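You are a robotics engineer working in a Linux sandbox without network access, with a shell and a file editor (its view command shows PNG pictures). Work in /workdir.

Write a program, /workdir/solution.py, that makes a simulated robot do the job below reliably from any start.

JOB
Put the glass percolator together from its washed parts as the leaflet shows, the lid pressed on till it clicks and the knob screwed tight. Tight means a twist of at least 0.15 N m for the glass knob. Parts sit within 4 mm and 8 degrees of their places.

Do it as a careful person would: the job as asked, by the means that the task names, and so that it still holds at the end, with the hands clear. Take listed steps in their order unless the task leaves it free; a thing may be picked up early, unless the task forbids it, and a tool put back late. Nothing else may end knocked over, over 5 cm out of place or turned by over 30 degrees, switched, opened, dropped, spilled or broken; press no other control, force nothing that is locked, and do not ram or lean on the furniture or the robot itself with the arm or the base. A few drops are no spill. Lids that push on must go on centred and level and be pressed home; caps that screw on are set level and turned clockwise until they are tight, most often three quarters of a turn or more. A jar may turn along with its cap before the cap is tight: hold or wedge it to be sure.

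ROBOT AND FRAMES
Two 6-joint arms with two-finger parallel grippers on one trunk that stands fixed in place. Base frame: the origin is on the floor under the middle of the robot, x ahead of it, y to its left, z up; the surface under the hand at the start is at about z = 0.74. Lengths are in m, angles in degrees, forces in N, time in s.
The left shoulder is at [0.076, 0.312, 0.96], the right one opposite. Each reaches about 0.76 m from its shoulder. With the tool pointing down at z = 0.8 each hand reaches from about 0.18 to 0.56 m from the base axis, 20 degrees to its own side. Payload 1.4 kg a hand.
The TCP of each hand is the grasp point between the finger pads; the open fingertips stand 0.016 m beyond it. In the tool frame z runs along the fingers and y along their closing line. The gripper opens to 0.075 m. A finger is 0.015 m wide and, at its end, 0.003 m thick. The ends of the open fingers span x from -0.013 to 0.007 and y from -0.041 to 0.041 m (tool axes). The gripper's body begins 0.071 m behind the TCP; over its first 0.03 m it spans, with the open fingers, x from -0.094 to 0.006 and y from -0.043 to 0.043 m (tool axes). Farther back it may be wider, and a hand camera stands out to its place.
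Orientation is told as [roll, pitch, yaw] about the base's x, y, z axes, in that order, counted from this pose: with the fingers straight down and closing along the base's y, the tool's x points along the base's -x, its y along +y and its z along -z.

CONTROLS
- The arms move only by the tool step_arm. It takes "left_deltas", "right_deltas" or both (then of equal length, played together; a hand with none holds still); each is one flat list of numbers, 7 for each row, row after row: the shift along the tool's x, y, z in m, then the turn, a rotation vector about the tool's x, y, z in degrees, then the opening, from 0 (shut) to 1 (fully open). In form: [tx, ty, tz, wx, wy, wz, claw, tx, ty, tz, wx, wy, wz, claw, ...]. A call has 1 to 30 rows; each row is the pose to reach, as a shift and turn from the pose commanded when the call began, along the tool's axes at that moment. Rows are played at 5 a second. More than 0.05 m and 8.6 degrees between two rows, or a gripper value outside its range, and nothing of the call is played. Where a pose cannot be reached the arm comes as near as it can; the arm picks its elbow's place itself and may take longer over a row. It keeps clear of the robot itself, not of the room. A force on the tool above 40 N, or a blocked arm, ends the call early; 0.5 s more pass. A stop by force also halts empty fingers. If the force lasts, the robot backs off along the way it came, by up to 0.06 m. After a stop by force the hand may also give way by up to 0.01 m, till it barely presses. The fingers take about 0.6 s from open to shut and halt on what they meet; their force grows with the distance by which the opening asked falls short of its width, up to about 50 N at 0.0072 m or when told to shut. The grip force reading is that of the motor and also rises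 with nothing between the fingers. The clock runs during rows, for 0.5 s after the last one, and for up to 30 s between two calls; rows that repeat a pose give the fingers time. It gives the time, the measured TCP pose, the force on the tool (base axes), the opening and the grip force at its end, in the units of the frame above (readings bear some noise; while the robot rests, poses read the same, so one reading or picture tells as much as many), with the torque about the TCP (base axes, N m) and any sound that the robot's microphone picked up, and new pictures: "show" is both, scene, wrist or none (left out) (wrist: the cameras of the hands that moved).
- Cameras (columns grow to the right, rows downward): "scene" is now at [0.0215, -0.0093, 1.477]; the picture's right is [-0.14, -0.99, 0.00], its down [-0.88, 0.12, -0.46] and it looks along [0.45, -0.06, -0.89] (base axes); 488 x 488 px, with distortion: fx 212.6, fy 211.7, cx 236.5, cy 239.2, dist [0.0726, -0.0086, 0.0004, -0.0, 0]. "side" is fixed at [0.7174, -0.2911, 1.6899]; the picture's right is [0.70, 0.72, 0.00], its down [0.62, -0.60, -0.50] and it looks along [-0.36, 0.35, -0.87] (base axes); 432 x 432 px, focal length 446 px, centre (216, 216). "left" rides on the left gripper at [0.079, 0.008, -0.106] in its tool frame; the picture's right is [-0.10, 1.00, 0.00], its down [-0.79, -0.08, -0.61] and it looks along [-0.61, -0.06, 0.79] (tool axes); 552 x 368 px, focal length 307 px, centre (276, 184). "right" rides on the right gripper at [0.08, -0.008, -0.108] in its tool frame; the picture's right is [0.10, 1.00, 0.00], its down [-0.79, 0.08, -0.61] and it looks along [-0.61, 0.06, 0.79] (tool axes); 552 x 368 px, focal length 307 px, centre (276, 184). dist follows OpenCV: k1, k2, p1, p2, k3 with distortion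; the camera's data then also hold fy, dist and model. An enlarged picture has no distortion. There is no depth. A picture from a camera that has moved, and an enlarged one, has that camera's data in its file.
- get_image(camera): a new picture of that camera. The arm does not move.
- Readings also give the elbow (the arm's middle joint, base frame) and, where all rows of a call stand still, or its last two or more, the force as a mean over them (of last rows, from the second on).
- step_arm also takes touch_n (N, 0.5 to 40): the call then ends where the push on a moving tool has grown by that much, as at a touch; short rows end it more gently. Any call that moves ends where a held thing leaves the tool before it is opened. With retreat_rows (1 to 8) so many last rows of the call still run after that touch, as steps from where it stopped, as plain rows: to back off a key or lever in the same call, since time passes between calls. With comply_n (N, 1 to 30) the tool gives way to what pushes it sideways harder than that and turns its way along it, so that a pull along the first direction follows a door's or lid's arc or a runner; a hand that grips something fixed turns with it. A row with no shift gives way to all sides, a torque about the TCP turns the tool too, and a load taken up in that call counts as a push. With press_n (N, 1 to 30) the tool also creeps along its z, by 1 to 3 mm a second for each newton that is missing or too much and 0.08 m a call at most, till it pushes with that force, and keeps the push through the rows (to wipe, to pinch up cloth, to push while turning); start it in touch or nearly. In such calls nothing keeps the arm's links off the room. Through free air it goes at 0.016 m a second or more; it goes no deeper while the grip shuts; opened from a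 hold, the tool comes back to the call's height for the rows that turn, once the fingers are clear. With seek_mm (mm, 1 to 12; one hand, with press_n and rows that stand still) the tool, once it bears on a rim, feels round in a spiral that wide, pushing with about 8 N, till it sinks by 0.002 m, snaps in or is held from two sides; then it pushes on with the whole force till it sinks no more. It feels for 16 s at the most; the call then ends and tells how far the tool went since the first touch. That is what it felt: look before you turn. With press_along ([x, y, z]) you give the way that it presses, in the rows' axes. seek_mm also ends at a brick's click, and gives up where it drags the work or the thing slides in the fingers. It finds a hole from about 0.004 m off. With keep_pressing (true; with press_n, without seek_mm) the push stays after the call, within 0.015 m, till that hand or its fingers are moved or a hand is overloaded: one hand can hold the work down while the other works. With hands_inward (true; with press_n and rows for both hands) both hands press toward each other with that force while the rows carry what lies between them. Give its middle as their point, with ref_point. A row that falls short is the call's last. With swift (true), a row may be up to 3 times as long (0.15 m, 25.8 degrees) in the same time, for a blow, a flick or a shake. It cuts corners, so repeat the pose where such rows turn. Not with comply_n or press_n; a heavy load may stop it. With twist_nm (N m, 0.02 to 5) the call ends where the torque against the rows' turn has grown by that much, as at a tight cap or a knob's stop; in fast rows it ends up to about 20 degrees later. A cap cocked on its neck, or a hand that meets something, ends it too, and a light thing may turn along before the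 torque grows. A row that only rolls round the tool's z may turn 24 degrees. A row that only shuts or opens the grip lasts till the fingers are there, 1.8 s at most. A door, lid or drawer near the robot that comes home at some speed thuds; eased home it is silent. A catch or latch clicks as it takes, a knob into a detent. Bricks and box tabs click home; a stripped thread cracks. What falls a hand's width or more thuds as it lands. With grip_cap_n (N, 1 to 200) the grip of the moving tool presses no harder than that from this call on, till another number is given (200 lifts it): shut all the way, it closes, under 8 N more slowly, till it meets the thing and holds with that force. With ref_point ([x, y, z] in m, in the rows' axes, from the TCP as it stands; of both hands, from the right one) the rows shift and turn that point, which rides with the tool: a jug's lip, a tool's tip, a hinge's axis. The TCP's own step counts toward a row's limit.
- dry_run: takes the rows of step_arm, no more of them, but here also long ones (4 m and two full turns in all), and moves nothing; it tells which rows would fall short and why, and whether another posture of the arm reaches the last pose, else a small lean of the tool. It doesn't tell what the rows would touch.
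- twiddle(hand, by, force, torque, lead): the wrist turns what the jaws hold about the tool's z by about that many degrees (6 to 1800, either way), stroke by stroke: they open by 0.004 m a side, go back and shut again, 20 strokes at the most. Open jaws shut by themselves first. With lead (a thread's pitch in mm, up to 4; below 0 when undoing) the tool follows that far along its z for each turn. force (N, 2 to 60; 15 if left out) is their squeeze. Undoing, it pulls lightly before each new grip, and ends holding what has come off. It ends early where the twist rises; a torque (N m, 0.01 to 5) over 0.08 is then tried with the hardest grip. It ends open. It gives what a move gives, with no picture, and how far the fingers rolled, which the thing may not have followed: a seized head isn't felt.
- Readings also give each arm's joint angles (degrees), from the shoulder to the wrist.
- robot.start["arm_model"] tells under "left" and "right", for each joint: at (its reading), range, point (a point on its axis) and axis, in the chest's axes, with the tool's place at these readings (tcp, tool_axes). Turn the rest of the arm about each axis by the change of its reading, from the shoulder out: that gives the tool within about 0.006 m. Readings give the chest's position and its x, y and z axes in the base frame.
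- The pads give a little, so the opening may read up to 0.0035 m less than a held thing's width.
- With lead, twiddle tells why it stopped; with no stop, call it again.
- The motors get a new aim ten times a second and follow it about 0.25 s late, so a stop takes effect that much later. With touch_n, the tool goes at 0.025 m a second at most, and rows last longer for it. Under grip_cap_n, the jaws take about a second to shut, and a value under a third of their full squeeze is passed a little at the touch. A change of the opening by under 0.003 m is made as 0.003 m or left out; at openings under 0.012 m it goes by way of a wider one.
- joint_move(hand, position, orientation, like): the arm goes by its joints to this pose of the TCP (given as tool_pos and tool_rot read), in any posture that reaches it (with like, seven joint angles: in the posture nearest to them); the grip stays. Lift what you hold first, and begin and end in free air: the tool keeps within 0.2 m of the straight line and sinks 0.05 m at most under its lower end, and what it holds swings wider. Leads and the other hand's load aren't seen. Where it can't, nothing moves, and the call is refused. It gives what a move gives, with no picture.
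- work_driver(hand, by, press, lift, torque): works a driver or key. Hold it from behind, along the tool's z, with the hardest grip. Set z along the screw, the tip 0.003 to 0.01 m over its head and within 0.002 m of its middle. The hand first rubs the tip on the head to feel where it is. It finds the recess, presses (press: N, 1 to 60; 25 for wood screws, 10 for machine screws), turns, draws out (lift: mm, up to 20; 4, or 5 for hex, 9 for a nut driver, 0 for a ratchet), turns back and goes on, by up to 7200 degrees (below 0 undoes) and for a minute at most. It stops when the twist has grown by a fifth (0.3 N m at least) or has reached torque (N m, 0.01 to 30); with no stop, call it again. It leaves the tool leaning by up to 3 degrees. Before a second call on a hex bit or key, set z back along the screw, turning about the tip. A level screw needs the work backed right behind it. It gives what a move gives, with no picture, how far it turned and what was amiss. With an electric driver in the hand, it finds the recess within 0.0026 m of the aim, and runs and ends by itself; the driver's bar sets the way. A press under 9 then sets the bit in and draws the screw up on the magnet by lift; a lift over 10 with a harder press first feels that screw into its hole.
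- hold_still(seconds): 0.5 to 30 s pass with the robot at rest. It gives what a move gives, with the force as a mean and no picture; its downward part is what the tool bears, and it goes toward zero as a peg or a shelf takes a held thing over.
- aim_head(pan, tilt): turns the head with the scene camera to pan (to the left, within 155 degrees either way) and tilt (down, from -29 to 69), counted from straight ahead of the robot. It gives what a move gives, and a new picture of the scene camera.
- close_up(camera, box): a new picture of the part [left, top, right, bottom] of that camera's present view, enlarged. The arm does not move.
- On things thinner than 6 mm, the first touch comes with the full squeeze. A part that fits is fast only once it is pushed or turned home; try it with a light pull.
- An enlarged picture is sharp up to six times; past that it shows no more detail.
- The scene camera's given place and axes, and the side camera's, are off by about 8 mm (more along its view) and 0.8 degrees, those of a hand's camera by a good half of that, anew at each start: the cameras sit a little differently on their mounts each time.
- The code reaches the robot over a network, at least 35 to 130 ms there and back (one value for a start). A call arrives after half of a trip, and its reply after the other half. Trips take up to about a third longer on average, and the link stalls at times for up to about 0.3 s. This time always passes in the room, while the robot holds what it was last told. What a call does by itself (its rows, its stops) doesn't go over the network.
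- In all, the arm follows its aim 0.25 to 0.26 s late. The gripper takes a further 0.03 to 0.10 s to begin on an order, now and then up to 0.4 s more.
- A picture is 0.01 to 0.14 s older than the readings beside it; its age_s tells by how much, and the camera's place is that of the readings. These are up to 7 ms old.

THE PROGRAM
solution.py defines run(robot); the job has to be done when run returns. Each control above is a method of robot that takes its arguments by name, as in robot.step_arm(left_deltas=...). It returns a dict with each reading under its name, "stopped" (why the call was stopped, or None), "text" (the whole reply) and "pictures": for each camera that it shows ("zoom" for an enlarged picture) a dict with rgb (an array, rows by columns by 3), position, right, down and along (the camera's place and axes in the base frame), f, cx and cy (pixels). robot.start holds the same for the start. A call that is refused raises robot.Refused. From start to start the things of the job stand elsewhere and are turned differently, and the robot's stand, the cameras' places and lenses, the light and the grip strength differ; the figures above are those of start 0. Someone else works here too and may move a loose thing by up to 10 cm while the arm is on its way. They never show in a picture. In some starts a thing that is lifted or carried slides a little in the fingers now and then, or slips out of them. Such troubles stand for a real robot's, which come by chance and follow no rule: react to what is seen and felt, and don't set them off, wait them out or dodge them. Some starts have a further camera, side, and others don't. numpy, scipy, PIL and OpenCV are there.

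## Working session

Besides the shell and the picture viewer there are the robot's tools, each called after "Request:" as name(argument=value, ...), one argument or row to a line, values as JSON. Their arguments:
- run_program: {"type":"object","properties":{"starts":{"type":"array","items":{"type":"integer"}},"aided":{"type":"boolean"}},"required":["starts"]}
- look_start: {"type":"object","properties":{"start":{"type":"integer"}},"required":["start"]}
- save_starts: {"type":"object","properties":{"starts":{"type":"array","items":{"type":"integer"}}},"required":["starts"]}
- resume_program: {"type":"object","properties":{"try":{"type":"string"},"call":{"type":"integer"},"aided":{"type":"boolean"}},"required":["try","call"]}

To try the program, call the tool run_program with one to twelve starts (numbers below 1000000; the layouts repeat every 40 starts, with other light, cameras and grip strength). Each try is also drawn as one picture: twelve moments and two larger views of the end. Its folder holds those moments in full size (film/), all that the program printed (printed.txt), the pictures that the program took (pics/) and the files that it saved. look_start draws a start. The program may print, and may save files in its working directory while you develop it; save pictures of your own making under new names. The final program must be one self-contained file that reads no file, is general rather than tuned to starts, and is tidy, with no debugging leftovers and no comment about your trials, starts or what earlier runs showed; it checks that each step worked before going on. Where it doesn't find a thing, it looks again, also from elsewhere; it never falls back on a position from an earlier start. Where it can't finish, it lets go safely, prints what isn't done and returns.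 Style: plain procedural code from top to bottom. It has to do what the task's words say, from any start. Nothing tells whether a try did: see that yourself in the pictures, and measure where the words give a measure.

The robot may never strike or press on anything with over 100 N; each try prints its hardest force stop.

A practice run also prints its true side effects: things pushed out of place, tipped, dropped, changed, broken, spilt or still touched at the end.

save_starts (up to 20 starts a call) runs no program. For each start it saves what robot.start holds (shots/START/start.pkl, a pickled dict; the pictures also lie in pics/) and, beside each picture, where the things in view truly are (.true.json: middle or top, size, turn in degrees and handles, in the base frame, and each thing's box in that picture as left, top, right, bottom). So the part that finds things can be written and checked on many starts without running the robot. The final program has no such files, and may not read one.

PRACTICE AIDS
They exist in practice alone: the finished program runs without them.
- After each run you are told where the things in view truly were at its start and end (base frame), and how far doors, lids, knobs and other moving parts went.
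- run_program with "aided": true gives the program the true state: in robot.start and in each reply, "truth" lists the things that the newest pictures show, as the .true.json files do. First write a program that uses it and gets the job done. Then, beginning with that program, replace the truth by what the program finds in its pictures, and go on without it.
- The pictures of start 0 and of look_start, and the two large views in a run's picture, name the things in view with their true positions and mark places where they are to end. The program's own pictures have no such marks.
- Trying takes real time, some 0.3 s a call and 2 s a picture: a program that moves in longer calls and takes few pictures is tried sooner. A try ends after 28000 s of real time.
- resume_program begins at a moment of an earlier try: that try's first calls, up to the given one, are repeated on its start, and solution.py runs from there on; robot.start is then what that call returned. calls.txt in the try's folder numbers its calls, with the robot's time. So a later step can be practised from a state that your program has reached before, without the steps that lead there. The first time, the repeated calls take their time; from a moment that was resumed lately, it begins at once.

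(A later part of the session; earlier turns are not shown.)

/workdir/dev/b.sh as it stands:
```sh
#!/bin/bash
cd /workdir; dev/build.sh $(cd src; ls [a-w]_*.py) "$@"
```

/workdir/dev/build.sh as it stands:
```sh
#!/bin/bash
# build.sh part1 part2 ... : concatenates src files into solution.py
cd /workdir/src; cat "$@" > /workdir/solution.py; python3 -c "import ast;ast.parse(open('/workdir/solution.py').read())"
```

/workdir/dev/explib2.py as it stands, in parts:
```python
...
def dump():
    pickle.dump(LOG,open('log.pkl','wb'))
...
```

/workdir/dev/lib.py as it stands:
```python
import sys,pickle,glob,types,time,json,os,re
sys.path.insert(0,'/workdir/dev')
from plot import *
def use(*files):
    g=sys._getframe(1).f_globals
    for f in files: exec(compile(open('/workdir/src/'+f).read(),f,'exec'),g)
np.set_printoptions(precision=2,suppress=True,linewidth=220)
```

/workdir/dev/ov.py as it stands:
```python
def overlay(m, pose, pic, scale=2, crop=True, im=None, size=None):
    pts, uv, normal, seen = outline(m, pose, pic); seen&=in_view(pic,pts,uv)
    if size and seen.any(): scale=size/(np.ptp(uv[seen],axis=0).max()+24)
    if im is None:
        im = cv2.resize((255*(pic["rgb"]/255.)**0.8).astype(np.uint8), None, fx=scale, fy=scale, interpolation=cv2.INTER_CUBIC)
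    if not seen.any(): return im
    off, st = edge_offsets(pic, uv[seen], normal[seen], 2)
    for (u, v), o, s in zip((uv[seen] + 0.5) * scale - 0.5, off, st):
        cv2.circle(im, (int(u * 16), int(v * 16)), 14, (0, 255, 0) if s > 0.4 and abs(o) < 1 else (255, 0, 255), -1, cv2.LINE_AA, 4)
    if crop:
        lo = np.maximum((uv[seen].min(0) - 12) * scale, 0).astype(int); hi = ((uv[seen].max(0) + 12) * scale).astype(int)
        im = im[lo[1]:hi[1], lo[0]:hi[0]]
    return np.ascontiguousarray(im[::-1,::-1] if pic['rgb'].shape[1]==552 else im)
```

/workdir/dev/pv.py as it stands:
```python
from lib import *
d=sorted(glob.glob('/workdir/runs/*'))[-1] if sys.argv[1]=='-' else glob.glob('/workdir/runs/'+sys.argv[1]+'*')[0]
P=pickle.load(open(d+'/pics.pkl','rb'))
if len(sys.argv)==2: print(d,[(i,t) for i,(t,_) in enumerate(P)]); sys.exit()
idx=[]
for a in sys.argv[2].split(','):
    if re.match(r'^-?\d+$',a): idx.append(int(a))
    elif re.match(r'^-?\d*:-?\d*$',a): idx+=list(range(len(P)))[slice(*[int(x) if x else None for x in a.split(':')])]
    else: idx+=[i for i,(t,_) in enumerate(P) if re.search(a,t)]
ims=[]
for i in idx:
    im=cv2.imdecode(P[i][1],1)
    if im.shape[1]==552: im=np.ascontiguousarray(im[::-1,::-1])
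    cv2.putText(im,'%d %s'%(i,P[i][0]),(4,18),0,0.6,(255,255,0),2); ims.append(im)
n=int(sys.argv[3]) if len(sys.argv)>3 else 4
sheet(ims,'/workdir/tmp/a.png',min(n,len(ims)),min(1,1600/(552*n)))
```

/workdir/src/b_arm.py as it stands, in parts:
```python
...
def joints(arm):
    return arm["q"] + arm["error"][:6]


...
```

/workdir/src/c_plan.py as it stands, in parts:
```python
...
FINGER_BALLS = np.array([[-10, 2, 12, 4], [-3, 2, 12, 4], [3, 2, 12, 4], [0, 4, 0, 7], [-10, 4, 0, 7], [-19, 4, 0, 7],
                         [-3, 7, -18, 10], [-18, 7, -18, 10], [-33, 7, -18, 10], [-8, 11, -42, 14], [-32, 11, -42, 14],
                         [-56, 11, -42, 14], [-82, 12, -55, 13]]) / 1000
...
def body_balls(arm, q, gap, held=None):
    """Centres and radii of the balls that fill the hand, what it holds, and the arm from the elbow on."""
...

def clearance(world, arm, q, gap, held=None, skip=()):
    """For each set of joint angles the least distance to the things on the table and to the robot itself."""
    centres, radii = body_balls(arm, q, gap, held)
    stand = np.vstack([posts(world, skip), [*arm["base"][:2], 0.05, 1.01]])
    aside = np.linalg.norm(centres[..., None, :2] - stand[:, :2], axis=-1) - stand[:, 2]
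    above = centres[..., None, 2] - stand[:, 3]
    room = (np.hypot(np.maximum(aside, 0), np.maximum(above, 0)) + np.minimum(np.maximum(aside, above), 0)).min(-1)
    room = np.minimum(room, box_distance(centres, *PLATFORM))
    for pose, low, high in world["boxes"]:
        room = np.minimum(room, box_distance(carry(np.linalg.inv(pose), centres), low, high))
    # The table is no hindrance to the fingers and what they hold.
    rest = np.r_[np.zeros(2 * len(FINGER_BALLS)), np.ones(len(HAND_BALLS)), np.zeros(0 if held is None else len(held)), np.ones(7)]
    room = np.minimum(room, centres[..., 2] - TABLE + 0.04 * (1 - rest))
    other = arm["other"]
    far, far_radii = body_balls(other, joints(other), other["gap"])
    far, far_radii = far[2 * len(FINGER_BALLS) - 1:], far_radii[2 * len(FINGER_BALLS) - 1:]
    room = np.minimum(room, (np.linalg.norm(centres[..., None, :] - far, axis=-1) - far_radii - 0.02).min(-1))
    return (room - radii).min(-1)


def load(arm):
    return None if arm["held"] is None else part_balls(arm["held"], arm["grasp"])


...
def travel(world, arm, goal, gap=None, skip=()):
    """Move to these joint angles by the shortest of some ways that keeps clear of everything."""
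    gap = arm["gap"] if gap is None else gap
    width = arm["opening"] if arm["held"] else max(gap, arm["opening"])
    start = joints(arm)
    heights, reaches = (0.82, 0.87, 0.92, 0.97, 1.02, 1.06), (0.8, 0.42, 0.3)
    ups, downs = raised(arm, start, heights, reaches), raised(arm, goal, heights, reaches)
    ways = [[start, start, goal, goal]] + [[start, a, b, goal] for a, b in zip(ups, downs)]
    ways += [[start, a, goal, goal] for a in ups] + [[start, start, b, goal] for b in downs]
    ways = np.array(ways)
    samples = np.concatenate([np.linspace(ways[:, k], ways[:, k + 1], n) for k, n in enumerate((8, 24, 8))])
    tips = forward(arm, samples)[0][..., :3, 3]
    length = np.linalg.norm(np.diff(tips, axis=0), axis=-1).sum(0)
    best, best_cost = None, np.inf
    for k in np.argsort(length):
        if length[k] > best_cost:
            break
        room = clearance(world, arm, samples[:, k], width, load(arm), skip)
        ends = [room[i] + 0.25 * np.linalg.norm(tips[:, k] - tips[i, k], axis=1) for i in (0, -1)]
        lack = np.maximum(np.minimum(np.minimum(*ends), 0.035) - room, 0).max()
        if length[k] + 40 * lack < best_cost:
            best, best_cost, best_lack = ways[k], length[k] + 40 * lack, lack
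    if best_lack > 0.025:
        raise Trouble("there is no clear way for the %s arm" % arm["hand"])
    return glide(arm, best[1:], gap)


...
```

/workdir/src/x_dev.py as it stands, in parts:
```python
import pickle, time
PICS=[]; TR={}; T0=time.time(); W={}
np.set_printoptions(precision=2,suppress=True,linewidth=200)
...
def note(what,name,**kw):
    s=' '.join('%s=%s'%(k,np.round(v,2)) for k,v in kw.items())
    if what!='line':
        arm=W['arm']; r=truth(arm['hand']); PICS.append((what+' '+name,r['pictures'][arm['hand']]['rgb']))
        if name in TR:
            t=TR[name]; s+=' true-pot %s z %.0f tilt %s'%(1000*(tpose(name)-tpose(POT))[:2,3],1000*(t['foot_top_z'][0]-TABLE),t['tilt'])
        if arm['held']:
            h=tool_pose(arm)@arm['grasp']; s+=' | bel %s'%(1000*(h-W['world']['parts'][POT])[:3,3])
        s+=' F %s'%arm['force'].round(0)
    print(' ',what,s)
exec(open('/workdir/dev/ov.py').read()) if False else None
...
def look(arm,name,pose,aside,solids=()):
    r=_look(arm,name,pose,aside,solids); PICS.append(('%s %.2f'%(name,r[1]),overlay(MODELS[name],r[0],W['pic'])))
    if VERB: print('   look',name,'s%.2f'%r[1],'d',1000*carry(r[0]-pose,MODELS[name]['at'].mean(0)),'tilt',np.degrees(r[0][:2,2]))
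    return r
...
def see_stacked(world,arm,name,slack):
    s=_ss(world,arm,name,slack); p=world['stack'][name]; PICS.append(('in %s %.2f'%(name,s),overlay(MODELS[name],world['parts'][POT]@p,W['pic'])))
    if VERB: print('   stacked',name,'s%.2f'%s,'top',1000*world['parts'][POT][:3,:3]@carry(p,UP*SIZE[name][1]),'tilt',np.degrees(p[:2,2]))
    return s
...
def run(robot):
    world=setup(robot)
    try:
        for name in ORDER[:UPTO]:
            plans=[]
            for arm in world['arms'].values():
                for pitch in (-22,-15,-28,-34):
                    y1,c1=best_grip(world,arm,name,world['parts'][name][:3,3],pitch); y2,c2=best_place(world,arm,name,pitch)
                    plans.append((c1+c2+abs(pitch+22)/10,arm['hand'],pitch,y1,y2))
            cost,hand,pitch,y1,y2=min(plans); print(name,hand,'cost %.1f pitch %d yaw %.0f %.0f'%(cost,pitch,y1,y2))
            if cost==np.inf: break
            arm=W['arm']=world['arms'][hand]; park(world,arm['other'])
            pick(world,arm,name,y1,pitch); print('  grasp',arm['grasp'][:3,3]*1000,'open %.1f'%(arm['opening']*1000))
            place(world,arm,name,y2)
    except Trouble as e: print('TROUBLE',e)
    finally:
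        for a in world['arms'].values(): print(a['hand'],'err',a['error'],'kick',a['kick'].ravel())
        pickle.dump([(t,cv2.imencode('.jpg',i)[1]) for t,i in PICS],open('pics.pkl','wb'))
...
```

Request:
run_program(
  starts=[3],
  aided=true,
)

```text
start 3: the program ran to its end; ended at 120 s after 79 calls; force stops 0; side effects: none; picture: runs/014_start3/film.png
truly, at the start (base frame, m): percolator pot middle [0.345, -0.108, 0.806], turned -61.0 degrees; pump stem middle [0.548, 0.309, 0.811], turned -114.0 degrees; basket spring middle [0.418, 0.291, 0.749], turned -108.0 degrees; brass collar middle [0.338, 0.378, 0.744], turned 102.0 degrees; coffee basket middle [0.504, -0.213, 0.758], turned -22.0 degrees; mesh filter middle [0.587, 0.078, 0.75], turned 167.0 degrees; spreader plate middle [0.269, 0.098, 0.748], turned -81.0 degrees; sealing ring middle [0.475, 0.118, 0.762], turned -59.0 degrees; pot lid middle [0.579, -0.358, 0.756], turned 129.0 degrees; glass knob middle [0.585, -0.21, 0.754], turned -136.0 degrees; draining board middle [0.449, 0.16, 0.75], turned -59.0 degrees
truly, at the end (base frame, m): percolator pot middle [0.345, -0.108, 0.806], turned -61.0 degrees; pump stem middle [0.338, -0.096, 0.815], turned -171.0 degrees; basket spring middle [0.338, -0.096, 0.811], turned -162.0 degrees; brass collar middle [0.338, 0.378, 0.744], turned 102.0 degrees; coffee basket middle [0.504, -0.213, 0.758], turned -22.0 degrees; mesh filter middle [0.587, 0.078, 0.75], turned 167.0 degrees; spreader plate middle [0.269, 0.098, 0.748], turned -81.0 degrees; sealing ring middle [0.475, 0.118, 0.762], turned -59.0 degrees; pot lid middle [0.579, -0.358, 0.756], turned 129.0 degrees; glass knob middle [0.585, -0.21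, 0.754], turned -136.0 degrees; draining board middle [0.449, 0.16, 0.75], turned -59.0 degrees; leaflet middle [0.751, -0.027, 0.873], turned -89.0 degrees
72 d [-0.29 -1.49  0.14] tilt [-0.73  0.15]
   look pump stem s0.69 d [-0.02 -0.08  0.27] tilt [0.62 0.36]
  grasp [ 37.21  -0.41 104.62] open 6.7
   look pump stem s0.68 d [ 0.58 -0.86 -0.66] tilt [ 1.61 -1.04]
   look percolator pot s0.68 d [-1.77 -2.43  3.86] tilt [0.1  1.16]
   look percolator pot s0.58 d [-0.2  -0.59 -0.02] tilt [0.11 0.77]
   look pump stem s0.70 d [-0.07  0.1   0.08] tilt [ 0.76 -0.66]
  line step=[-0.13  0.24 -0.51] miss=[0.94 2.2 ]
   look percolator pot s0.59 d [-0.89 -1.23 -0.39] tilt [0.12 0.88]
   look pump stem s0.66 d [ 0.03 -0.06 -0.04] tilt [ 0.66 -0.39]
  line step=[ 0.15  0.25 -0.19] miss=[1.12 0.82]
  entered  true-pot [0.72 1.68] z 127 tilt 1 | bel [  0.11   2.51 127.72] F [ 1. -0. -0.]
  lowered  true-pot [-1.28  1.68] z 6 tilt 0 | bel [ 0.47 -1.56  6.24] F [ 1. -1. -1.]
  released  true-pot [-0.28  0.68] z 4 tilt 0 F [ 0. -1.  1.]
basket spring left cost 0.1 pitch -22 yaw -1 -55
   look basket spring s0.68 d [ 1.3  -1.55 -2.23] tilt [-0.32 -0.27]
   look basket spring s0.58 d [ 0.89  0.31 -0.24] tilt [ 0.04 -0.06]
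   look basket spring s0.52 d [ 0.21  0.16 -0.37] tilt [ 0.1  -0.28]
   look basket spring s0.55 d [-0.53 -0.02  0.56] tilt [-0.47 -0.16]
  grasp [ 2.56 -0.02 20.55] open 12.7
   look basket spring s0.55 d [ 0.1  -0.25 -0.21] tilt [ 0.31 -0.21]
   look percolator pot s0.69 d [ 0.05 -0.31  0.56] tilt [0.3  0.35]
   stacked pump stem s0.58 top [ -0.03   0.02 146.07] tilt [-0.25  0.26]
   look percolator pot s0.66 d [1.36 0.03 0.41] tilt [0.12 0.25]
   stacked pump stem s0.46 top [  0.04   0.28 146.01] tilt [-0.21  0.13]
   look basket spring s0.53 d [ 0.14 -0.19 -0.13] tilt [ 0.16 -0.25]
  line step=[-0.2   0.69 -0.48] miss=[1.5  2.04]
   look percolator pot s0.66 d [-0.24 -0.09 -0.51] tilt [0.17 0.25]
   stacked pump stem s0.54 top [ -0.08   0.03 146.02] tilt [-0.17  0.21]
   look basket spring s0.53 d [ 0.07 -0.08 -0.07] tilt [-0.16  0.2 ]
  line step=[0.04 0.7  0.06] miss=[0.33 0.27]
  entered  true-pot [-0.28  0.68] z 140 tilt 1 | bel [  0.03   0.67 140.42] F [-1.  1. -0.]
  lowered  true-pot [-1.28  1.68] z 77 tilt 1 | bel [ 0.33 -0.1  77.1 ] F [ 0. -1. -0.]
  released  true-pot [-1.28  1.68] z 62 tilt 0 F [ 1. -2.  0.]
left err [-0.04  0.28  0.14  2.55  0.39 -0.19  0.28 -1.3   8.09 -2.45 -7.95] kick [0.64 2.6  1.   1.25 1.15 0.92 0.62 1.6  1.   1.46 1.15 0.92]
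right err [ 0.    0.02  0.02  0.16 -0.01  0.   -0.   -0.94 -0.87  0.13 -8.42] kick [0.52 1.6  1.   1.3  1.15 0.92 0.52 1.6  1.   1.3  1.15 0.92]
```

```bash
cd /workdir && python3 dev/pv.py - ; python3 dev/pv.py - 5,6,11,12,13,21,24,25,28,29,30,31; sed -i 's/UPTO=2/UPTO=9/' src/x_dev.py; python3 - <<'E'
s=open('/workdir/src/x_dev.py').read()
s=s.replace("PICS=[];","LOGF=open('log.txt','w')\ndef log(*a): print(*a,file=LOGF,flush=True)\nPICS=[];")
s=s.replace("print('   look'","log('   look'").replace("print('   stacked'","log('   stacked'").replace("print(' ',what,s)","log(' ',what,s)").replace("print('  grasp'","log('  grasp'").replace("; print(name,hand,","; log(name,hand,").replace("print(a['hand'],'err'","log(a['hand'],'err'")
open('/workdir/src/x_dev.py','w').write(s)
E
dev/b.sh x_dev.py
```

```text
/workdir/runs/014_start3 [(0, 'pump stem 0.72'), (1, 'pump stem 0.73'), (2, 'pump stem 0.72'), (3, 'pump stem 0.69'), (4, 'pump stem 0.68'), (5, 'percolator pot 0.68'), (6, 'percolator pot 0.58'), (7, 'pump stem 0.70'), (8, 'percolator pot 0.59'), (9, 'pump stem 0.66'), (10, 'entered pump stem'), (11, 'lowered pump stem'), (12, 'released pump stem'), (13, 'basket spring 0.68'), (14, 'basket spring 0.58'), (15, 'basket spring 0.52'), (16, 'basket spring 0.55'), (17, 'basket spring 0.55'), (18, 'percolator pot 0.69'), (19, 'in pump stem 0.58'), (20, 'percolator pot 0.66'), (21, 'in pump stem 0.46'), (22, 'basket spring 0.53'), (23, 'percolator pot 0.66'), (24, 'in pump stem 0.54'), (25, 'basket spring 0.53'), (26, 'entered basket spring'), (27, 'lowered basket spring'), (28, 'released basket spring')]Traceback (most recent call last):
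  File "/workdir/dev/pv.py", line 12, in <module>
    im=cv2.imdecode(P[i][1],1)
                    ~^^^
IndexError: list index out of range
```

View /workdir/tmp/a.png

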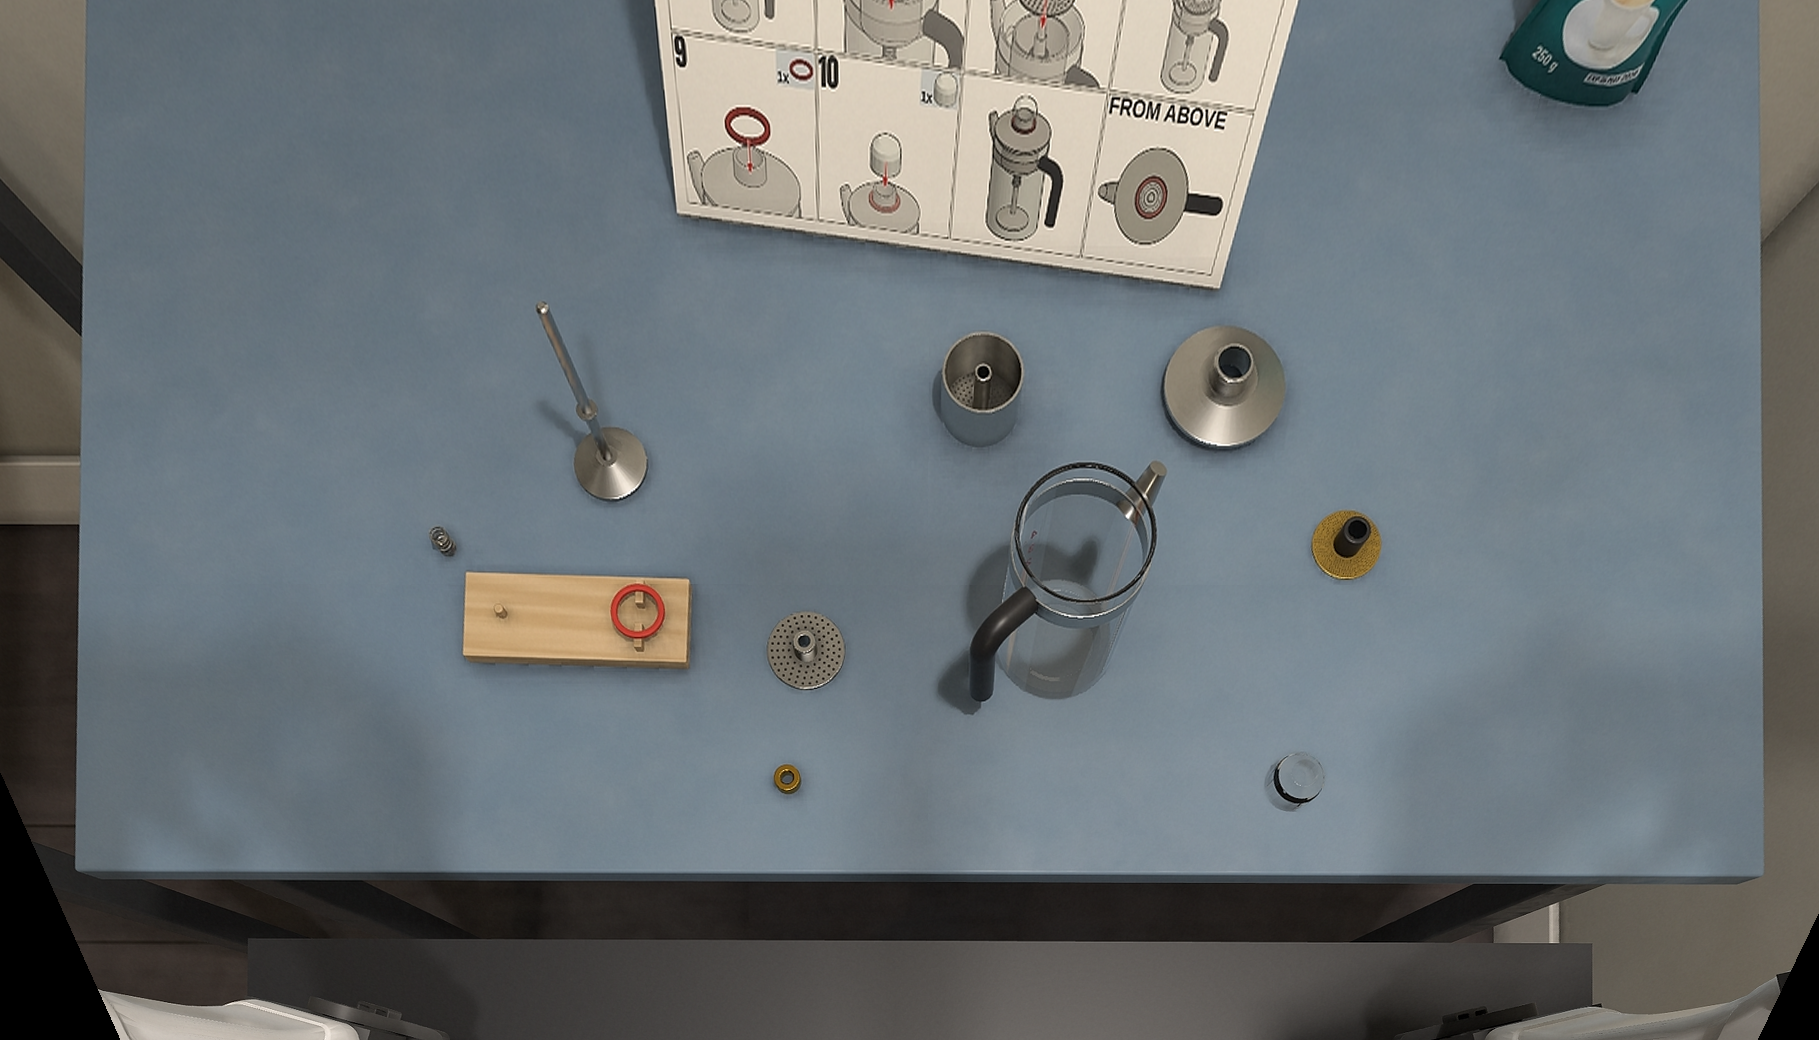

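Request:
run_program(
  starts=[3],
  aided=true,
)

```text
start 3: the program ran to its end; ended at 174 s after 120 calls; force stops 0; side effects: none; picture: runs/015_start3/film.png
truly, at the start (base frame, m): percolator pot middle [0.345, -0.108, 0.806], turned -61.0 degrees; pump stem middle [0.548, 0.309, 0.811], turned -114.0 degrees; basket spring middle [0.418, 0.291, 0.749], turned -108.0 degrees; brass collar middle [0.338, 0.378, 0.744], turned 102.0 degrees; coffee basket middle [0.504, -0.213, 0.758], turned -22.0 degrees; mesh filter middle [0.587, 0.078, 0.75], turned 167.0 degrees; spreader plate middle [0.269, 0.098, 0.748], turned -81.0 degrees; sealing ring middle [0.475, 0.118, 0.762], turned -59.0 degrees; pot lid middle [0.579, -0.358, 0.756], turned 129.0 degrees; glass knob middle [0.585, -0.21, 0.754], turned -136.0 degrees; draining board middle [0.449, 0.16, 0.75], turned -59.0 degrees
truly, at the end (base frame, m): percolator pot middle [0.345, -0.108, 0.806], turned -61.0 degrees; pump stem middle [0.338, -0.096, 0.815], turned -173.0 degrees; basket spring middle [0.337, -0.096, 0.811], turned -162.0 degrees; brass collar middle [0.338, -0.096, 0.824], turned 31.0 degrees; coffee basket middle [0.504, -0.213, 0.758], turned -22.0 degrees; mesh filter middle [0.587, 0.078, 0.75], turned 167.0 degrees; spreader plate middle [0.269, 0.098, 0.748], turned -81.0 degrees; sealing ring middle [0.475, 0.118, 0.762], turned -59.0 degrees; pot lid middle [0.579, -0.358, 0.756], turned 129.0 degrees; glass knob middle [0.585, -0.21, 0.754], turned -136.0 degrees; draining board middle [0.449, 0.16, 0.75], turned -59.0 degrees; leaflet middle [0.751, -0.027, 0.873], turned -89.0 degrees
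mount 0.88
mount 0.9
```

```bash
cd /workdir && grep -v "look" runs/015_start3/log.txt | tail -22; python3 dev/pv.py 014 5,9,11,12,13,21,25,27
```

```text
   stacked pump stem s0.50 top [  1.21  -0.71 146.01] tilt [0.28 0.22]
  line step=[-0.05  1.28 -0.14] miss=[0.38 0.62]
   stacked pump stem s0.50 top [  1.19  -0.84 146.  ] tilt [0.31 0.06]
  line step=[0.   1.28 0.01] miss=[0.04 0.03]
  entered  true-pot [-0.28 -0.32] z 142 tilt 2 | bel [  0.58  -0.28 141.81] F [-2.  2. -0.]
  lowered  true-pot [-2.28 -0.32] z 76 tilt 1 | bel [ 0.19 -1.09 75.27] F [0. 0. 1.]
  released  true-pot [-2.28  0.68] z 62 tilt 0 F [-2.  2. -1.]
brass collar left cost 0.0 pitch -22 yaw 16 -55
  grasp [ 2.31 -0.13 18.88] open 19.1
   stacked pump stem s0.55 top [ -1.26   0.09 146.07] tilt [-0.41  0.2 ]
   stacked pump stem s0.52 top [ -1.22   0.24 146.09] tilt [-0.36 -0.15]
  line step=[0.09 0.98 0.09] miss=[0.65 0.37]
   stacked pump stem s0.53 top [ -1.27   0.31 146.13] tilt [-0.53 -0.09]
  line step=[-0.14  0.99  0.02] miss=[1.02 0.06]
   stacked pump stem s0.53 top [ -1.23   0.3  146.08] tilt [-0.35 -0.11]
  line step=[0.07 0.97 0.02] miss=[0.54 0.09]
  entered  true-pot [-1.28  1.68] z 141 tilt 2 | bel [ -0.92   1.28 140.74] F [ 0. -1.  1.]
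  lowered  true-pot [-1.28  1.68] z 84 tilt 0 | bel [-0.69 -0.06 83.73] F [-1.  2. -1.]
  released  true-pot [-1.28  1.68] z 80 tilt 0 F [-1.  1. -0.]
coffee basket left cost inf pitch -34 yaw -154 -55
left err [-0.09  0.38  0.17  2.53  0.37 -0.38  0.28 -1.32  8.67 -2.54 -7.  ] kick [0.7  1.6  1.   1.37 1.15 0.92 0.67 1.6  1.   1.51 1.15 0.92]
right err [ 0.    0.02  0.02  0.16 -0.01  0.   -0.   -0.94 -0.87  0.13 -8.42] kick [0.52 1.6  1.   1.3  1.15 0.92 0.52 1.6  1.   1.3  1.15 0.92]
```

View /workdir/tmp/a.png

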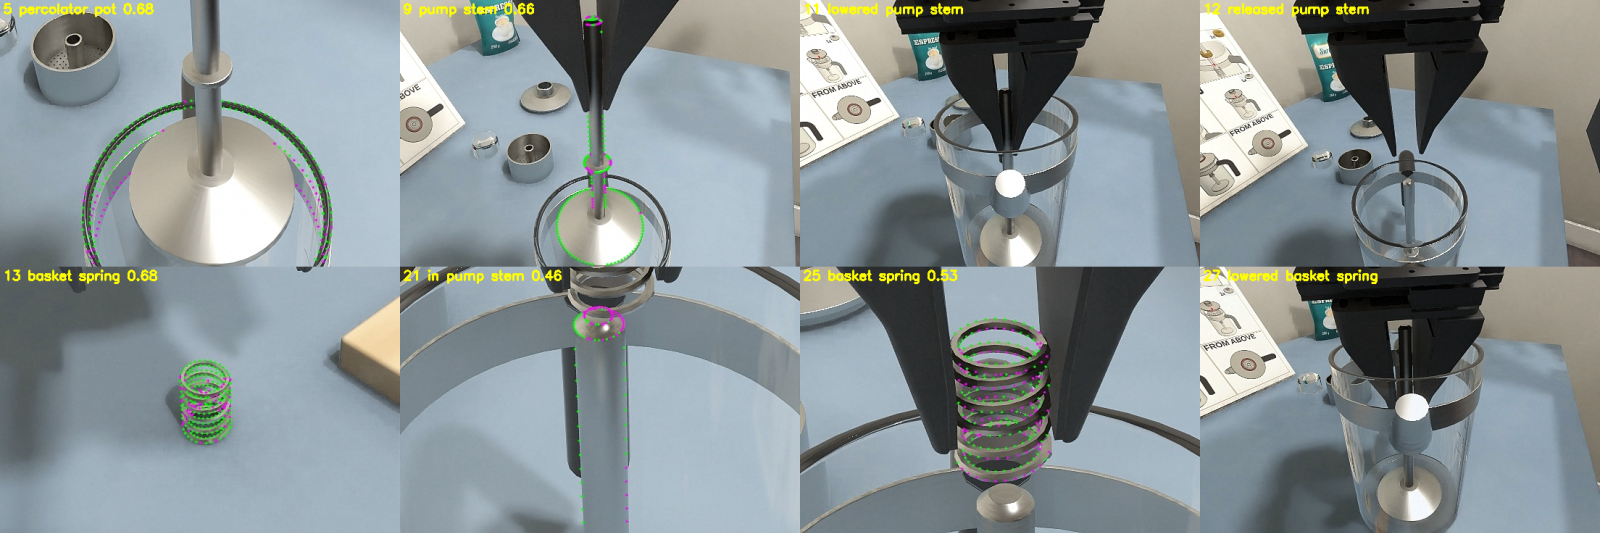

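```bash
cd /workdir && python3 - <<'E'
s=open('src/c_plan.py').read()
a=s.index('    other = arm["other"]'); b=s.index('def load')
s=s[:a]+'''    if mind_other:
        far, far_radii = body_balls(arm["other"], joints(arm["other"]), arm["other"]["gap"])
        far, far_radii = far[2 * len(FINGER_BALLS) - 1:], far_radii[2 * len(FINGER_BALLS) - 1:]
        room = np.minimum(room, (np.linalg.norm(centres[..., None, :] - far, axis=-1) - far_radii - 0.02).min(-1))
    return (room - radii).min(-1)


'''+s[b:]
s=s.replace("held=None, skip=()):\n    \"\"\"For each set","held=None, skip=(), mind_other=False):\n    \"\"\"For each set").replace("load(arm), skip)","load(arm), skip, True)")
open('src/c_plan.py','w').write(s)
E
dev/b.sh x_dev.py
```

```text
(no output)
```

Request:
run_program(
  starts=[3],
  aided=true,
)

```text
start 3: the program ran to its end; ended at 411 s after 272 calls; force stops 0; side effects: pc ring is still touched; picture: runs/016_start3/film.png
truly, at the start (base frame, m): percolator pot middle [0.345, -0.108, 0.806], turned -61.0 degrees; pump stem middle [0.548, 0.309, 0.811], turned -114.0 degrees; basket spring middle [0.418, 0.291, 0.749], turned -108.0 degrees; brass collar middle [0.338, 0.378, 0.744], turned 102.0 degrees; coffee basket middle [0.504, -0.213, 0.758], turned -22.0 degrees; mesh filter middle [0.587, 0.078, 0.75], turned 167.0 degrees; spreader plate middle [0.269, 0.098, 0.748], turned -81.0 degrees; sealing ring middle [0.475, 0.118, 0.762], turned -59.0 degrees; pot lid middle [0.579, -0.358, 0.756], turned 129.0 degrees; glass knob middle [0.585, -0.21, 0.754], turned -136.0 degrees; draining board middle [0.449, 0.16, 0.75], turned -59.0 degrees
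truly, at the end (base frame, m): percolator pot middle [0.346, -0.106, 0.806], turned -63.0 degrees; pump stem middle [0.356, -0.083, 0.819], turned -176.0 degrees; basket spring middle [0.356, -0.083, 0.815], turned -165.0 degrees; brass collar middle [0.358, -0.081, 0.829], turned 17.0 degrees; coffee basket middle [0.33, -0.1, 0.795], turned -51.0 degrees; mesh filter middle [0.331, -0.097, 0.835], turned 138.0 degrees; spreader plate middle [0.334, -0.098, 0.852], turned -104.0 degrees; sealing ring middle [0.475, 0.118, 0.784], turned -58.0 degrees; pot lid middle [0.345, -0.091, 0.885], turned 171.0 degrees; glass knob middle [0.585, -0.21, 0.754], turned -136.0 degrees; draining board middle [0.449, 0.16, 0.75], turned -59.0 degrees; leaflet middle [0.751, -0.027, 0.873], turned -89.0 degrees
mount 0.88
mount 0.9
TROUBLE the sealing ring is not in the fingers
```

```bash
cd /workdir && sed -n '/^coffee basket/,$p' runs/016_start3/log.txt | grep -v "look percolator\|stacked pump"
```

```text
coffee basket right cost 0.0 pitch -22 yaw 11 36
   look coffee basket s0.82 d [ 1.48 -2.94 -4.02] tilt [0.76 1.88]
   look coffee basket s0.80 d [0.58 0.9  0.05] tilt [-0.01  0.17]
   look coffee basket s0.75 d [ 0.25  0.04 -0.  ] tilt [0.07 0.12]
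   look coffee basket s0.81 d [-0.1  0.   0.2] tilt [1.14 0.31]
  grasp [ 9.38 -0.06 38.98] open 11.8
   look coffee basket s0.77 d [ 0.12  0.08 -0.09] tilt [0.33 0.19]
   look coffee basket s0.75 d [-0.04 -0.01 -0.01] tilt [-1.41 -0.93]
  line step=[ 0.34  1.9  -0.86] miss=[2.53 3.71]
   look coffee basket s0.74 d [-0.01 -0.01  0.01] tilt [-2.17 -1.44]
  line step=[0.07 1.9  0.02] miss=[0.5  0.07]
  entered  true-pot [-4.28 -3.32] z 145 tilt 1 | bel [ -3.11  -3.67 145.64] F [-0. -0.  4.]
  lowered  true-pot [-2.64 -3.51] z 62 tilt 44 | bel [-5.78 -5.99 81.83] F [ 1.  0. -2.]
  released  true-pot [-10.64  -4.51] z 10 tilt 80 F [-2. -1.  0.]
mesh filter left cost 0.0 pitch -22 yaw -23 -55
   look mesh filter s0.96 d [ 1.21 -1.25  2.21] tilt [-0.1  -0.15]
   look mesh filter s0.76 d [ 0.22 -1.25  0.27] tilt [ 0.13 -0.36]
   look mesh filter s0.79 d [ 0.07 -0.45 -0.27] tilt [-0.01 -0.31]
   look mesh filter s0.76 d [-0.12 -0.1   0.22] tilt [ 1.36 -0.92]
  grasp [ 3.52 -0.09 23.5 ] open 19.9
   look mesh filter s0.71 d [-0.02  0.09  0.03] tilt [ 0.73 -0.62]
   look mesh filter s0.75 d [-0.02  0.01  0.01] tilt [-1.35 -1.45]
  line step=[-0.16  0.77 -0.28] miss=[1.19 1.22]
   look mesh filter s0.74 d [ 0. -0.  0.] tilt [-1.5  -1.24]
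  line step=[0.01 0.79 0.01] miss=[0.08 0.03]
  entered  true-pot [-5.64 -2.51] z 137 tilt 2 | bel [ -5.18  -3.29 139.19] F [-0. -1.  1.]
  lowered  true-pot [-6.64 -1.51] z 96 tilt 2 | bel [-4.45 -3.   97.38] F [-0.  0. -0.]
  released  true-pot [-7.64 -1.51] z 84 tilt 12 F [ 0.  0. -0.]
spreader plate right cost 0.0 pitch -22 yaw 62 36
   look spreader plate s0.73 d [ 1.56 -2.1   2.59] tilt [-0.1   0.62]
   look spreader plate s0.59 d [ 0.03 -0.53 -0.35] tilt [-0.27  0.24]
   look spreader plate s0.60 d [ 1.03  0.96 -1.13] tilt [-0.26  0.11]
   look spreader plate s0.60 d [-0.08 -0.19  0.28] tilt [0.29 1.14]
  grasp [ 2.58 -0.08 20.9 ] open 16.9
   look spreader plate s0.57 d [-0.17 -0.18  0.21] tilt [-0.08 -0.03]
   look spreader plate s0.58 d [-0.81 -0.52  0.46] tilt [-1.7  -1.61]
  line step=[ 0.09  1.95 -0.88] miss=[0.68 3.79]
   look spreader plate s0.57 d [ 0.99  0.68 -0.6 ] tilt [-2.43 -1.83]
  line step=[-0.01  1.79  0.2 ] miss=[0.1  0.87]
   look spreader plate s0.58 d [ 0.02  0.02 -0.02] tilt [-2.25 -1.64]
  line step=[-0.01  1.8   0.08] miss=[0.05 0.34]
  entered  true-pot [-5.64 -3.51] z 138 tilt 0 | bel [ -5.85  -4.67 138.66] F [1. 0. 0.]
  lowered  true-pot [-3.64 -2.51] z 125 tilt 2 | bel [ -3.78  -3.56 127.96] F [-0.  1.  1.]
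  released  true-pot [-6.64 -2.51] z 97 tilt 10 F [0. 0. 0.]
pot lid right cost 0.0 pitch -22 yaw -6 36
   look pot lid s0.73 d [ 1.61 -0.89  1.98] tilt [-0.19 -0.09]
   look pot lid s0.76 d [ 0.42 -0.27 -0.15] tilt [-0.1  -0.06]
   look pot lid s0.77 d [ 0.3  -0.04  0.08] tilt [-0.17 -0.1 ]
   look pot lid s0.71 d [-0.04  0.    0.05] tilt [ 1.25 -0.2 ]
  grasp [ 8.33  0.11 34.31] open 29.0
   look pot lid s0.69 d [ 0.05  0.02 -0.05] tilt [-0.09 -0.07]
   look pot lid s0.69 d [-0.02 -0.   -0.  ] tilt [0.56 0.39]
  line step=[-0.19  1.03 -0.39] miss=[1.4  1.68]
   look pot lid s0.69 d [-0.01  0.    0.  ] tilt [0.34 0.09]
  line step=[-0.06  1.02  0.08] miss=[0.45 0.33]
  entered  true-pot [0.36 2.49] z 138 tilt 2 | bel [  0.52   1.03 140.12] F [-0.  1. -1.]
  lowered  true-pot [5.36 5.49] z 133 tilt 3 | bel [  6.32   5.21 136.34] F [0. 0. 3.]
  released  true-pot [4.36 4.49] z 112 tilt 16 F [-1. -1. -0.]
sealing ring left cost 0.6 pitch -22 yaw 21 -55
   look sealing ring s0.92 d [ 1.17 -0.03 -0.08] tilt [-0.1  -0.19]
   look sealing ring s0.89 d [ 0.24 -0.05 -0.39] tilt [-0.17 -0.14]
   look sealing ring s0.88 d [-0.25 -1.39 -0.1 ] tilt [-0.15 -0.07]
left err [ 0.08  0.46  0.17  2.31  0.32 -0.67  0.34 -1.14  7.33 -2.06 -5.91] kick [0.82 1.52 1.   1.61 1.15 0.92 0.57 1.56 1.   1.53 1.15 0.92]
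right err [ 0.    0.26 -0.09 -1.23 -1.3   1.25  0.02 -0.75 -7.94 -4.92 -3.57] kick [0.6  1.6  1.   1.2  1.15 0.92 0.66 1.6  1.   1.22 1.15 0.92]
```

```bash
cd /workdir && sed -n '/^coffee basket/,/entered/p' runs/016_start3/log.txt | grep  "look percolator\|stacked pump"; python3 dev/pv.py 016 | tr ')' '\n' | grep -n "basket\|in pump" | tail -22 | tr '\n' ' '
```

```text
   look percolator pot s0.59 d [-0.5   0.44 -1.67] tilt [-0.29  0.24]
   stacked pump stem s0.30 top [ -4.62  -4.15 145.86] tilt [ 0.24 -1.95]
   look percolator pot s0.62 d [-0.22  0.11 -0.44] tilt [ 0.03 -0.  ]
   look percolator pot s0.61 d [-0.05  0.17  0.21] tilt [-0.06  0.07]
26:, (25, 'basket spring 0.51' 27:, (26, 'entered basket spring' 28:, (27, 'lowered basket spring' 29:, (28, 'released basket spring' 36:, (35, 'in pump stem 0.56' 38:, (37, 'in pump stem 0.43' 41:, (40, 'in pump stem 0.41' 44:, (43, 'in pump stem 0.42' 47:, (46, 'in pump stem 0.37' 52:, (51, 'coffee basket 0.82' 53:, (52, 'coffee basket 0.80' 54:, (53, 'coffee basket 0.75' 55:, (54, 'coffee basket 0.81' 56:, (55, 'coffee basket 0.77' 58:, (57, 'in pump stem 0.30' 60:, (59, 'coffee basket 0.75' 62:, (61, 'coffee basket 0.74' 63:, (62, 'entered coffee basket' 64:, (63, 'lowered coffee basket' 65:, (64, 'released coffee basket' 72:, (71, 'in pump stem 0.09' 86:, (85, 'in pump stem 0.10' 
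```

```bash
cd /workdir && python3 dev/pv.py 016 35,40,46,56,57,61 3;  sed -n '/^brass/,/^coffee/p' runs/016_start3/log.txt | grep -v look
```

```text
brass collar left cost 0.0 pitch -22 yaw 16 -55
  grasp [ 1.87 -0.07 18.72] open 19.1
   stacked pump stem s0.56 top [ -1.15   0.42 146.05] tilt [-0.49  0.2 ]
   stacked pump stem s0.43 top [ -2.96   3.89 146.  ] tilt [-1.37  0.12]
  line step=[-0.04  0.52  0.57] miss=[0.27 2.44]
   stacked pump stem s0.41 top [ -3.25   4.36 145.94] tilt [-1.59  0.12]
  line step=[-0.05  0.52  0.23] miss=[0.41 0.97]
   stacked pump stem s0.42 top [ -3.64   5.05 145.83] tilt [-1.97  0.1 ]
  line step=[-0.06  0.53  0.16] miss=[0.47 0.7 ]
   stacked pump stem s0.37 top [ -3.52   4.87 145.88] tilt [-1.85  0.12]
  line step=[ 0.01  0.56 -0.04] miss=[0.11 0.19]
  entered  true-pot [-4.28  5.68] z 146 tilt 1 | bel [ -3.66   4.93 145.73] F [-0.  1.  2.]
  lowered  true-pot [ 22.72 -34.32] z 139 tilt 17 | bel [ 22.72 -37.27 134.54] F [ 0.  2. 10.]
  released  true-pot [-0.28 -0.32] z 80 tilt 0 F [ 0. -1.  1.]
coffee basket right cost 0.0 pitch -22 yaw 11 36
```

View /workdir/tmp/a.png

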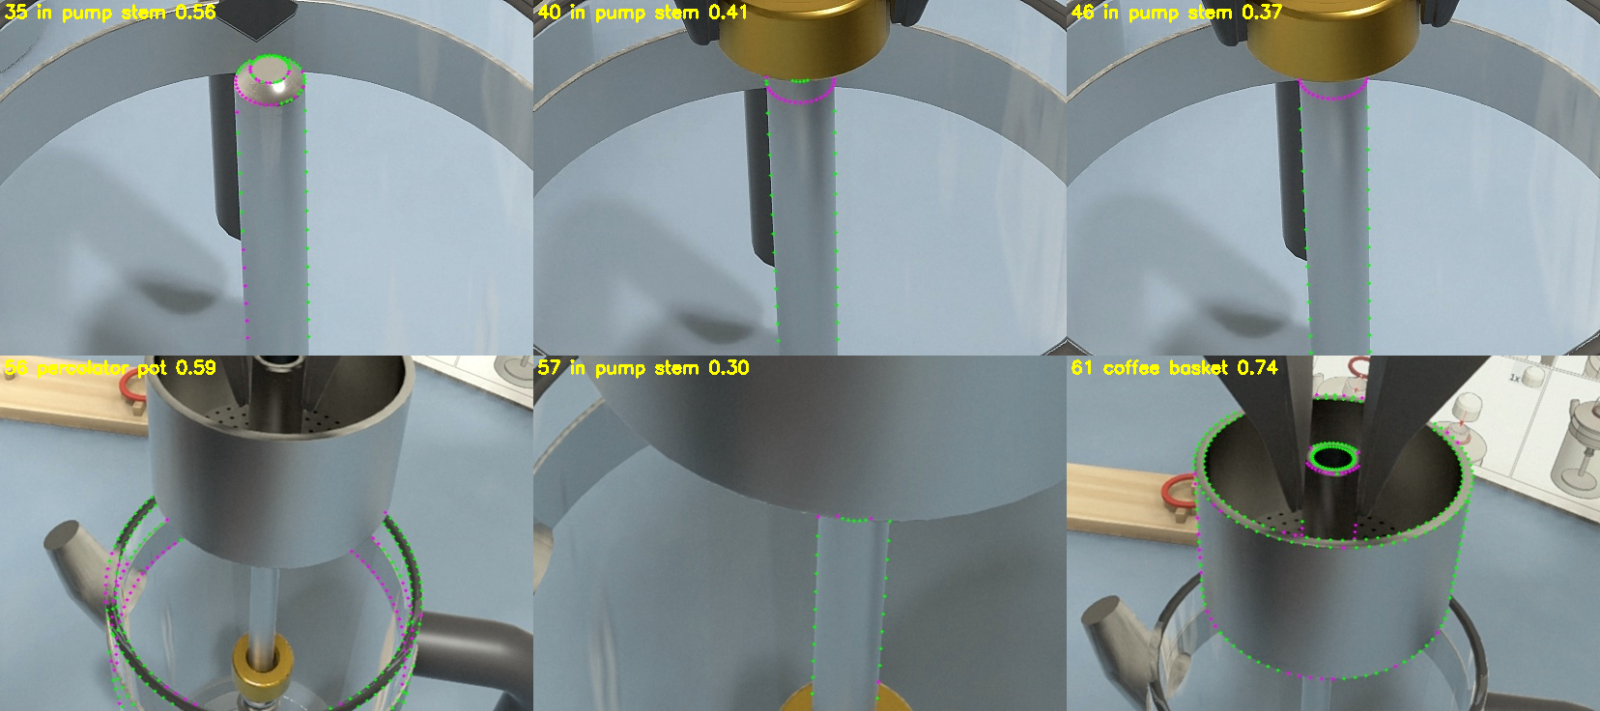

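```bash
cd /workdir && ls runs/016_start3/film | tail -5; tail -8 runs/016_start3/calls.txt | cut -c1-250; cat > src/x_t.py <<'E'


import pickle
def run(robot):
    ims=[]
    def show(r,tag):
        z=robot.close_up(camera='left',box=[186,130,366,250])['pictures']['zoom']['rgb']; ims.append((tag+' %.1f %.1fN'%(r['left_finger_gap']*1000,r['left_finger_force']),cv2.imencode('.jpg',z)[1])); print(ims[-1][0])
    r=robot.hold_still(seconds=0.5); show(r,'start')
    for g in (0.03,0.034,0.037,0.040,0.043):
        r=robot.step_arm(left_deltas=[0,0,0,0,0,0,g/0.075]*3); show(r,'g%.0f'%(g*1000))
    pickle.dump(ims,open('pics.pkl','wb'))
E
dev/build.sh a_head.py x_t.py
```

```text
07_177s.png
08_224s.png
09_285s.png
10_340s.png
11_411s.png
265 401.2 s step_arm
266 401.3 s close_up
267 403.3 s step_arm
268 404.5 s step_arm
269 404.6 s close_up
270 407.6 s step_arm
271 408.9 s step_arm
272 410.9 s step_arm
```

Request:
resume_program(
  try="016_start3",
  call=272,
  aided=true,
)

```text
start 3: the program ran to its end; ended at 419 s after 12 calls; force stops 0; side effects: none; picture: runs/017_start3/film.png
truly, at the start (base frame, m): percolator pot middle [0.345, -0.108, 0.806], turned -61.0 degrees; pump stem middle [0.548, 0.309, 0.811], turned -114.0 degrees; basket spring middle [0.418, 0.291, 0.749], turned -108.0 degrees; brass collar middle [0.338, 0.378, 0.744], turned 102.0 degrees; coffee basket middle [0.504, -0.213, 0.758], turned -22.0 degrees; mesh filter middle [0.587, 0.078, 0.75], turned 167.0 degrees; spreader plate middle [0.269, 0.098, 0.748], turned -81.0 degrees; sealing ring middle [0.475, 0.118, 0.762], turned -59.0 degrees; pot lid middle [0.579, -0.358, 0.756], turned 129.0 degrees; glass knob middle [0.585, -0.21, 0.754],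 turned -136.0 degrees; draining board middle [0.449, 0.16, 0.75], turned -59.0 degrees
truly, at the end (base frame, m): percolator pot middle [0.346, -0.106, 0.806], turned -63.0 degrees; pump stem middle [0.356, -0.083, 0.819], turned -176.0 degrees; basket spring middle [0.356, -0.083, 0.815], turned -165.0 degrees; brass collar middle [0.358, -0.081, 0.829], turned 17.0 degrees; coffee basket middle [0.33, -0.1, 0.795], turned -51.0 degrees; mesh filter middle [0.331, -0.097, 0.835], turned 138.0 degrees; spreader plate middle [0.334, -0.098, 0.852], turned -104.0 degrees; sealing ring middle [0.475, 0.118, 0.762], turned -58.0 degrees; pot lid middle [0.345, -0.091, 0.885], turned 171.0 degrees; glass knob middle [0.585, -0.21, 0.754], turned -136.0 degrees; draining board middle [0.449, 0.16, 0.75], turned -59.0 degrees; leaflet middle [0.751, -0.027, 0.873], turned -89.0 degrees
start 19.6 3.3N
g30 29.7 0.1N
g34 33.8 0.0N
g37 36.7 0.1N
g40 39.8 0.1N
g43 42.8 0.0N
```

```bash
cd /workdir && python3 dev/pv.py - : 3
```

```text
(no output)
```

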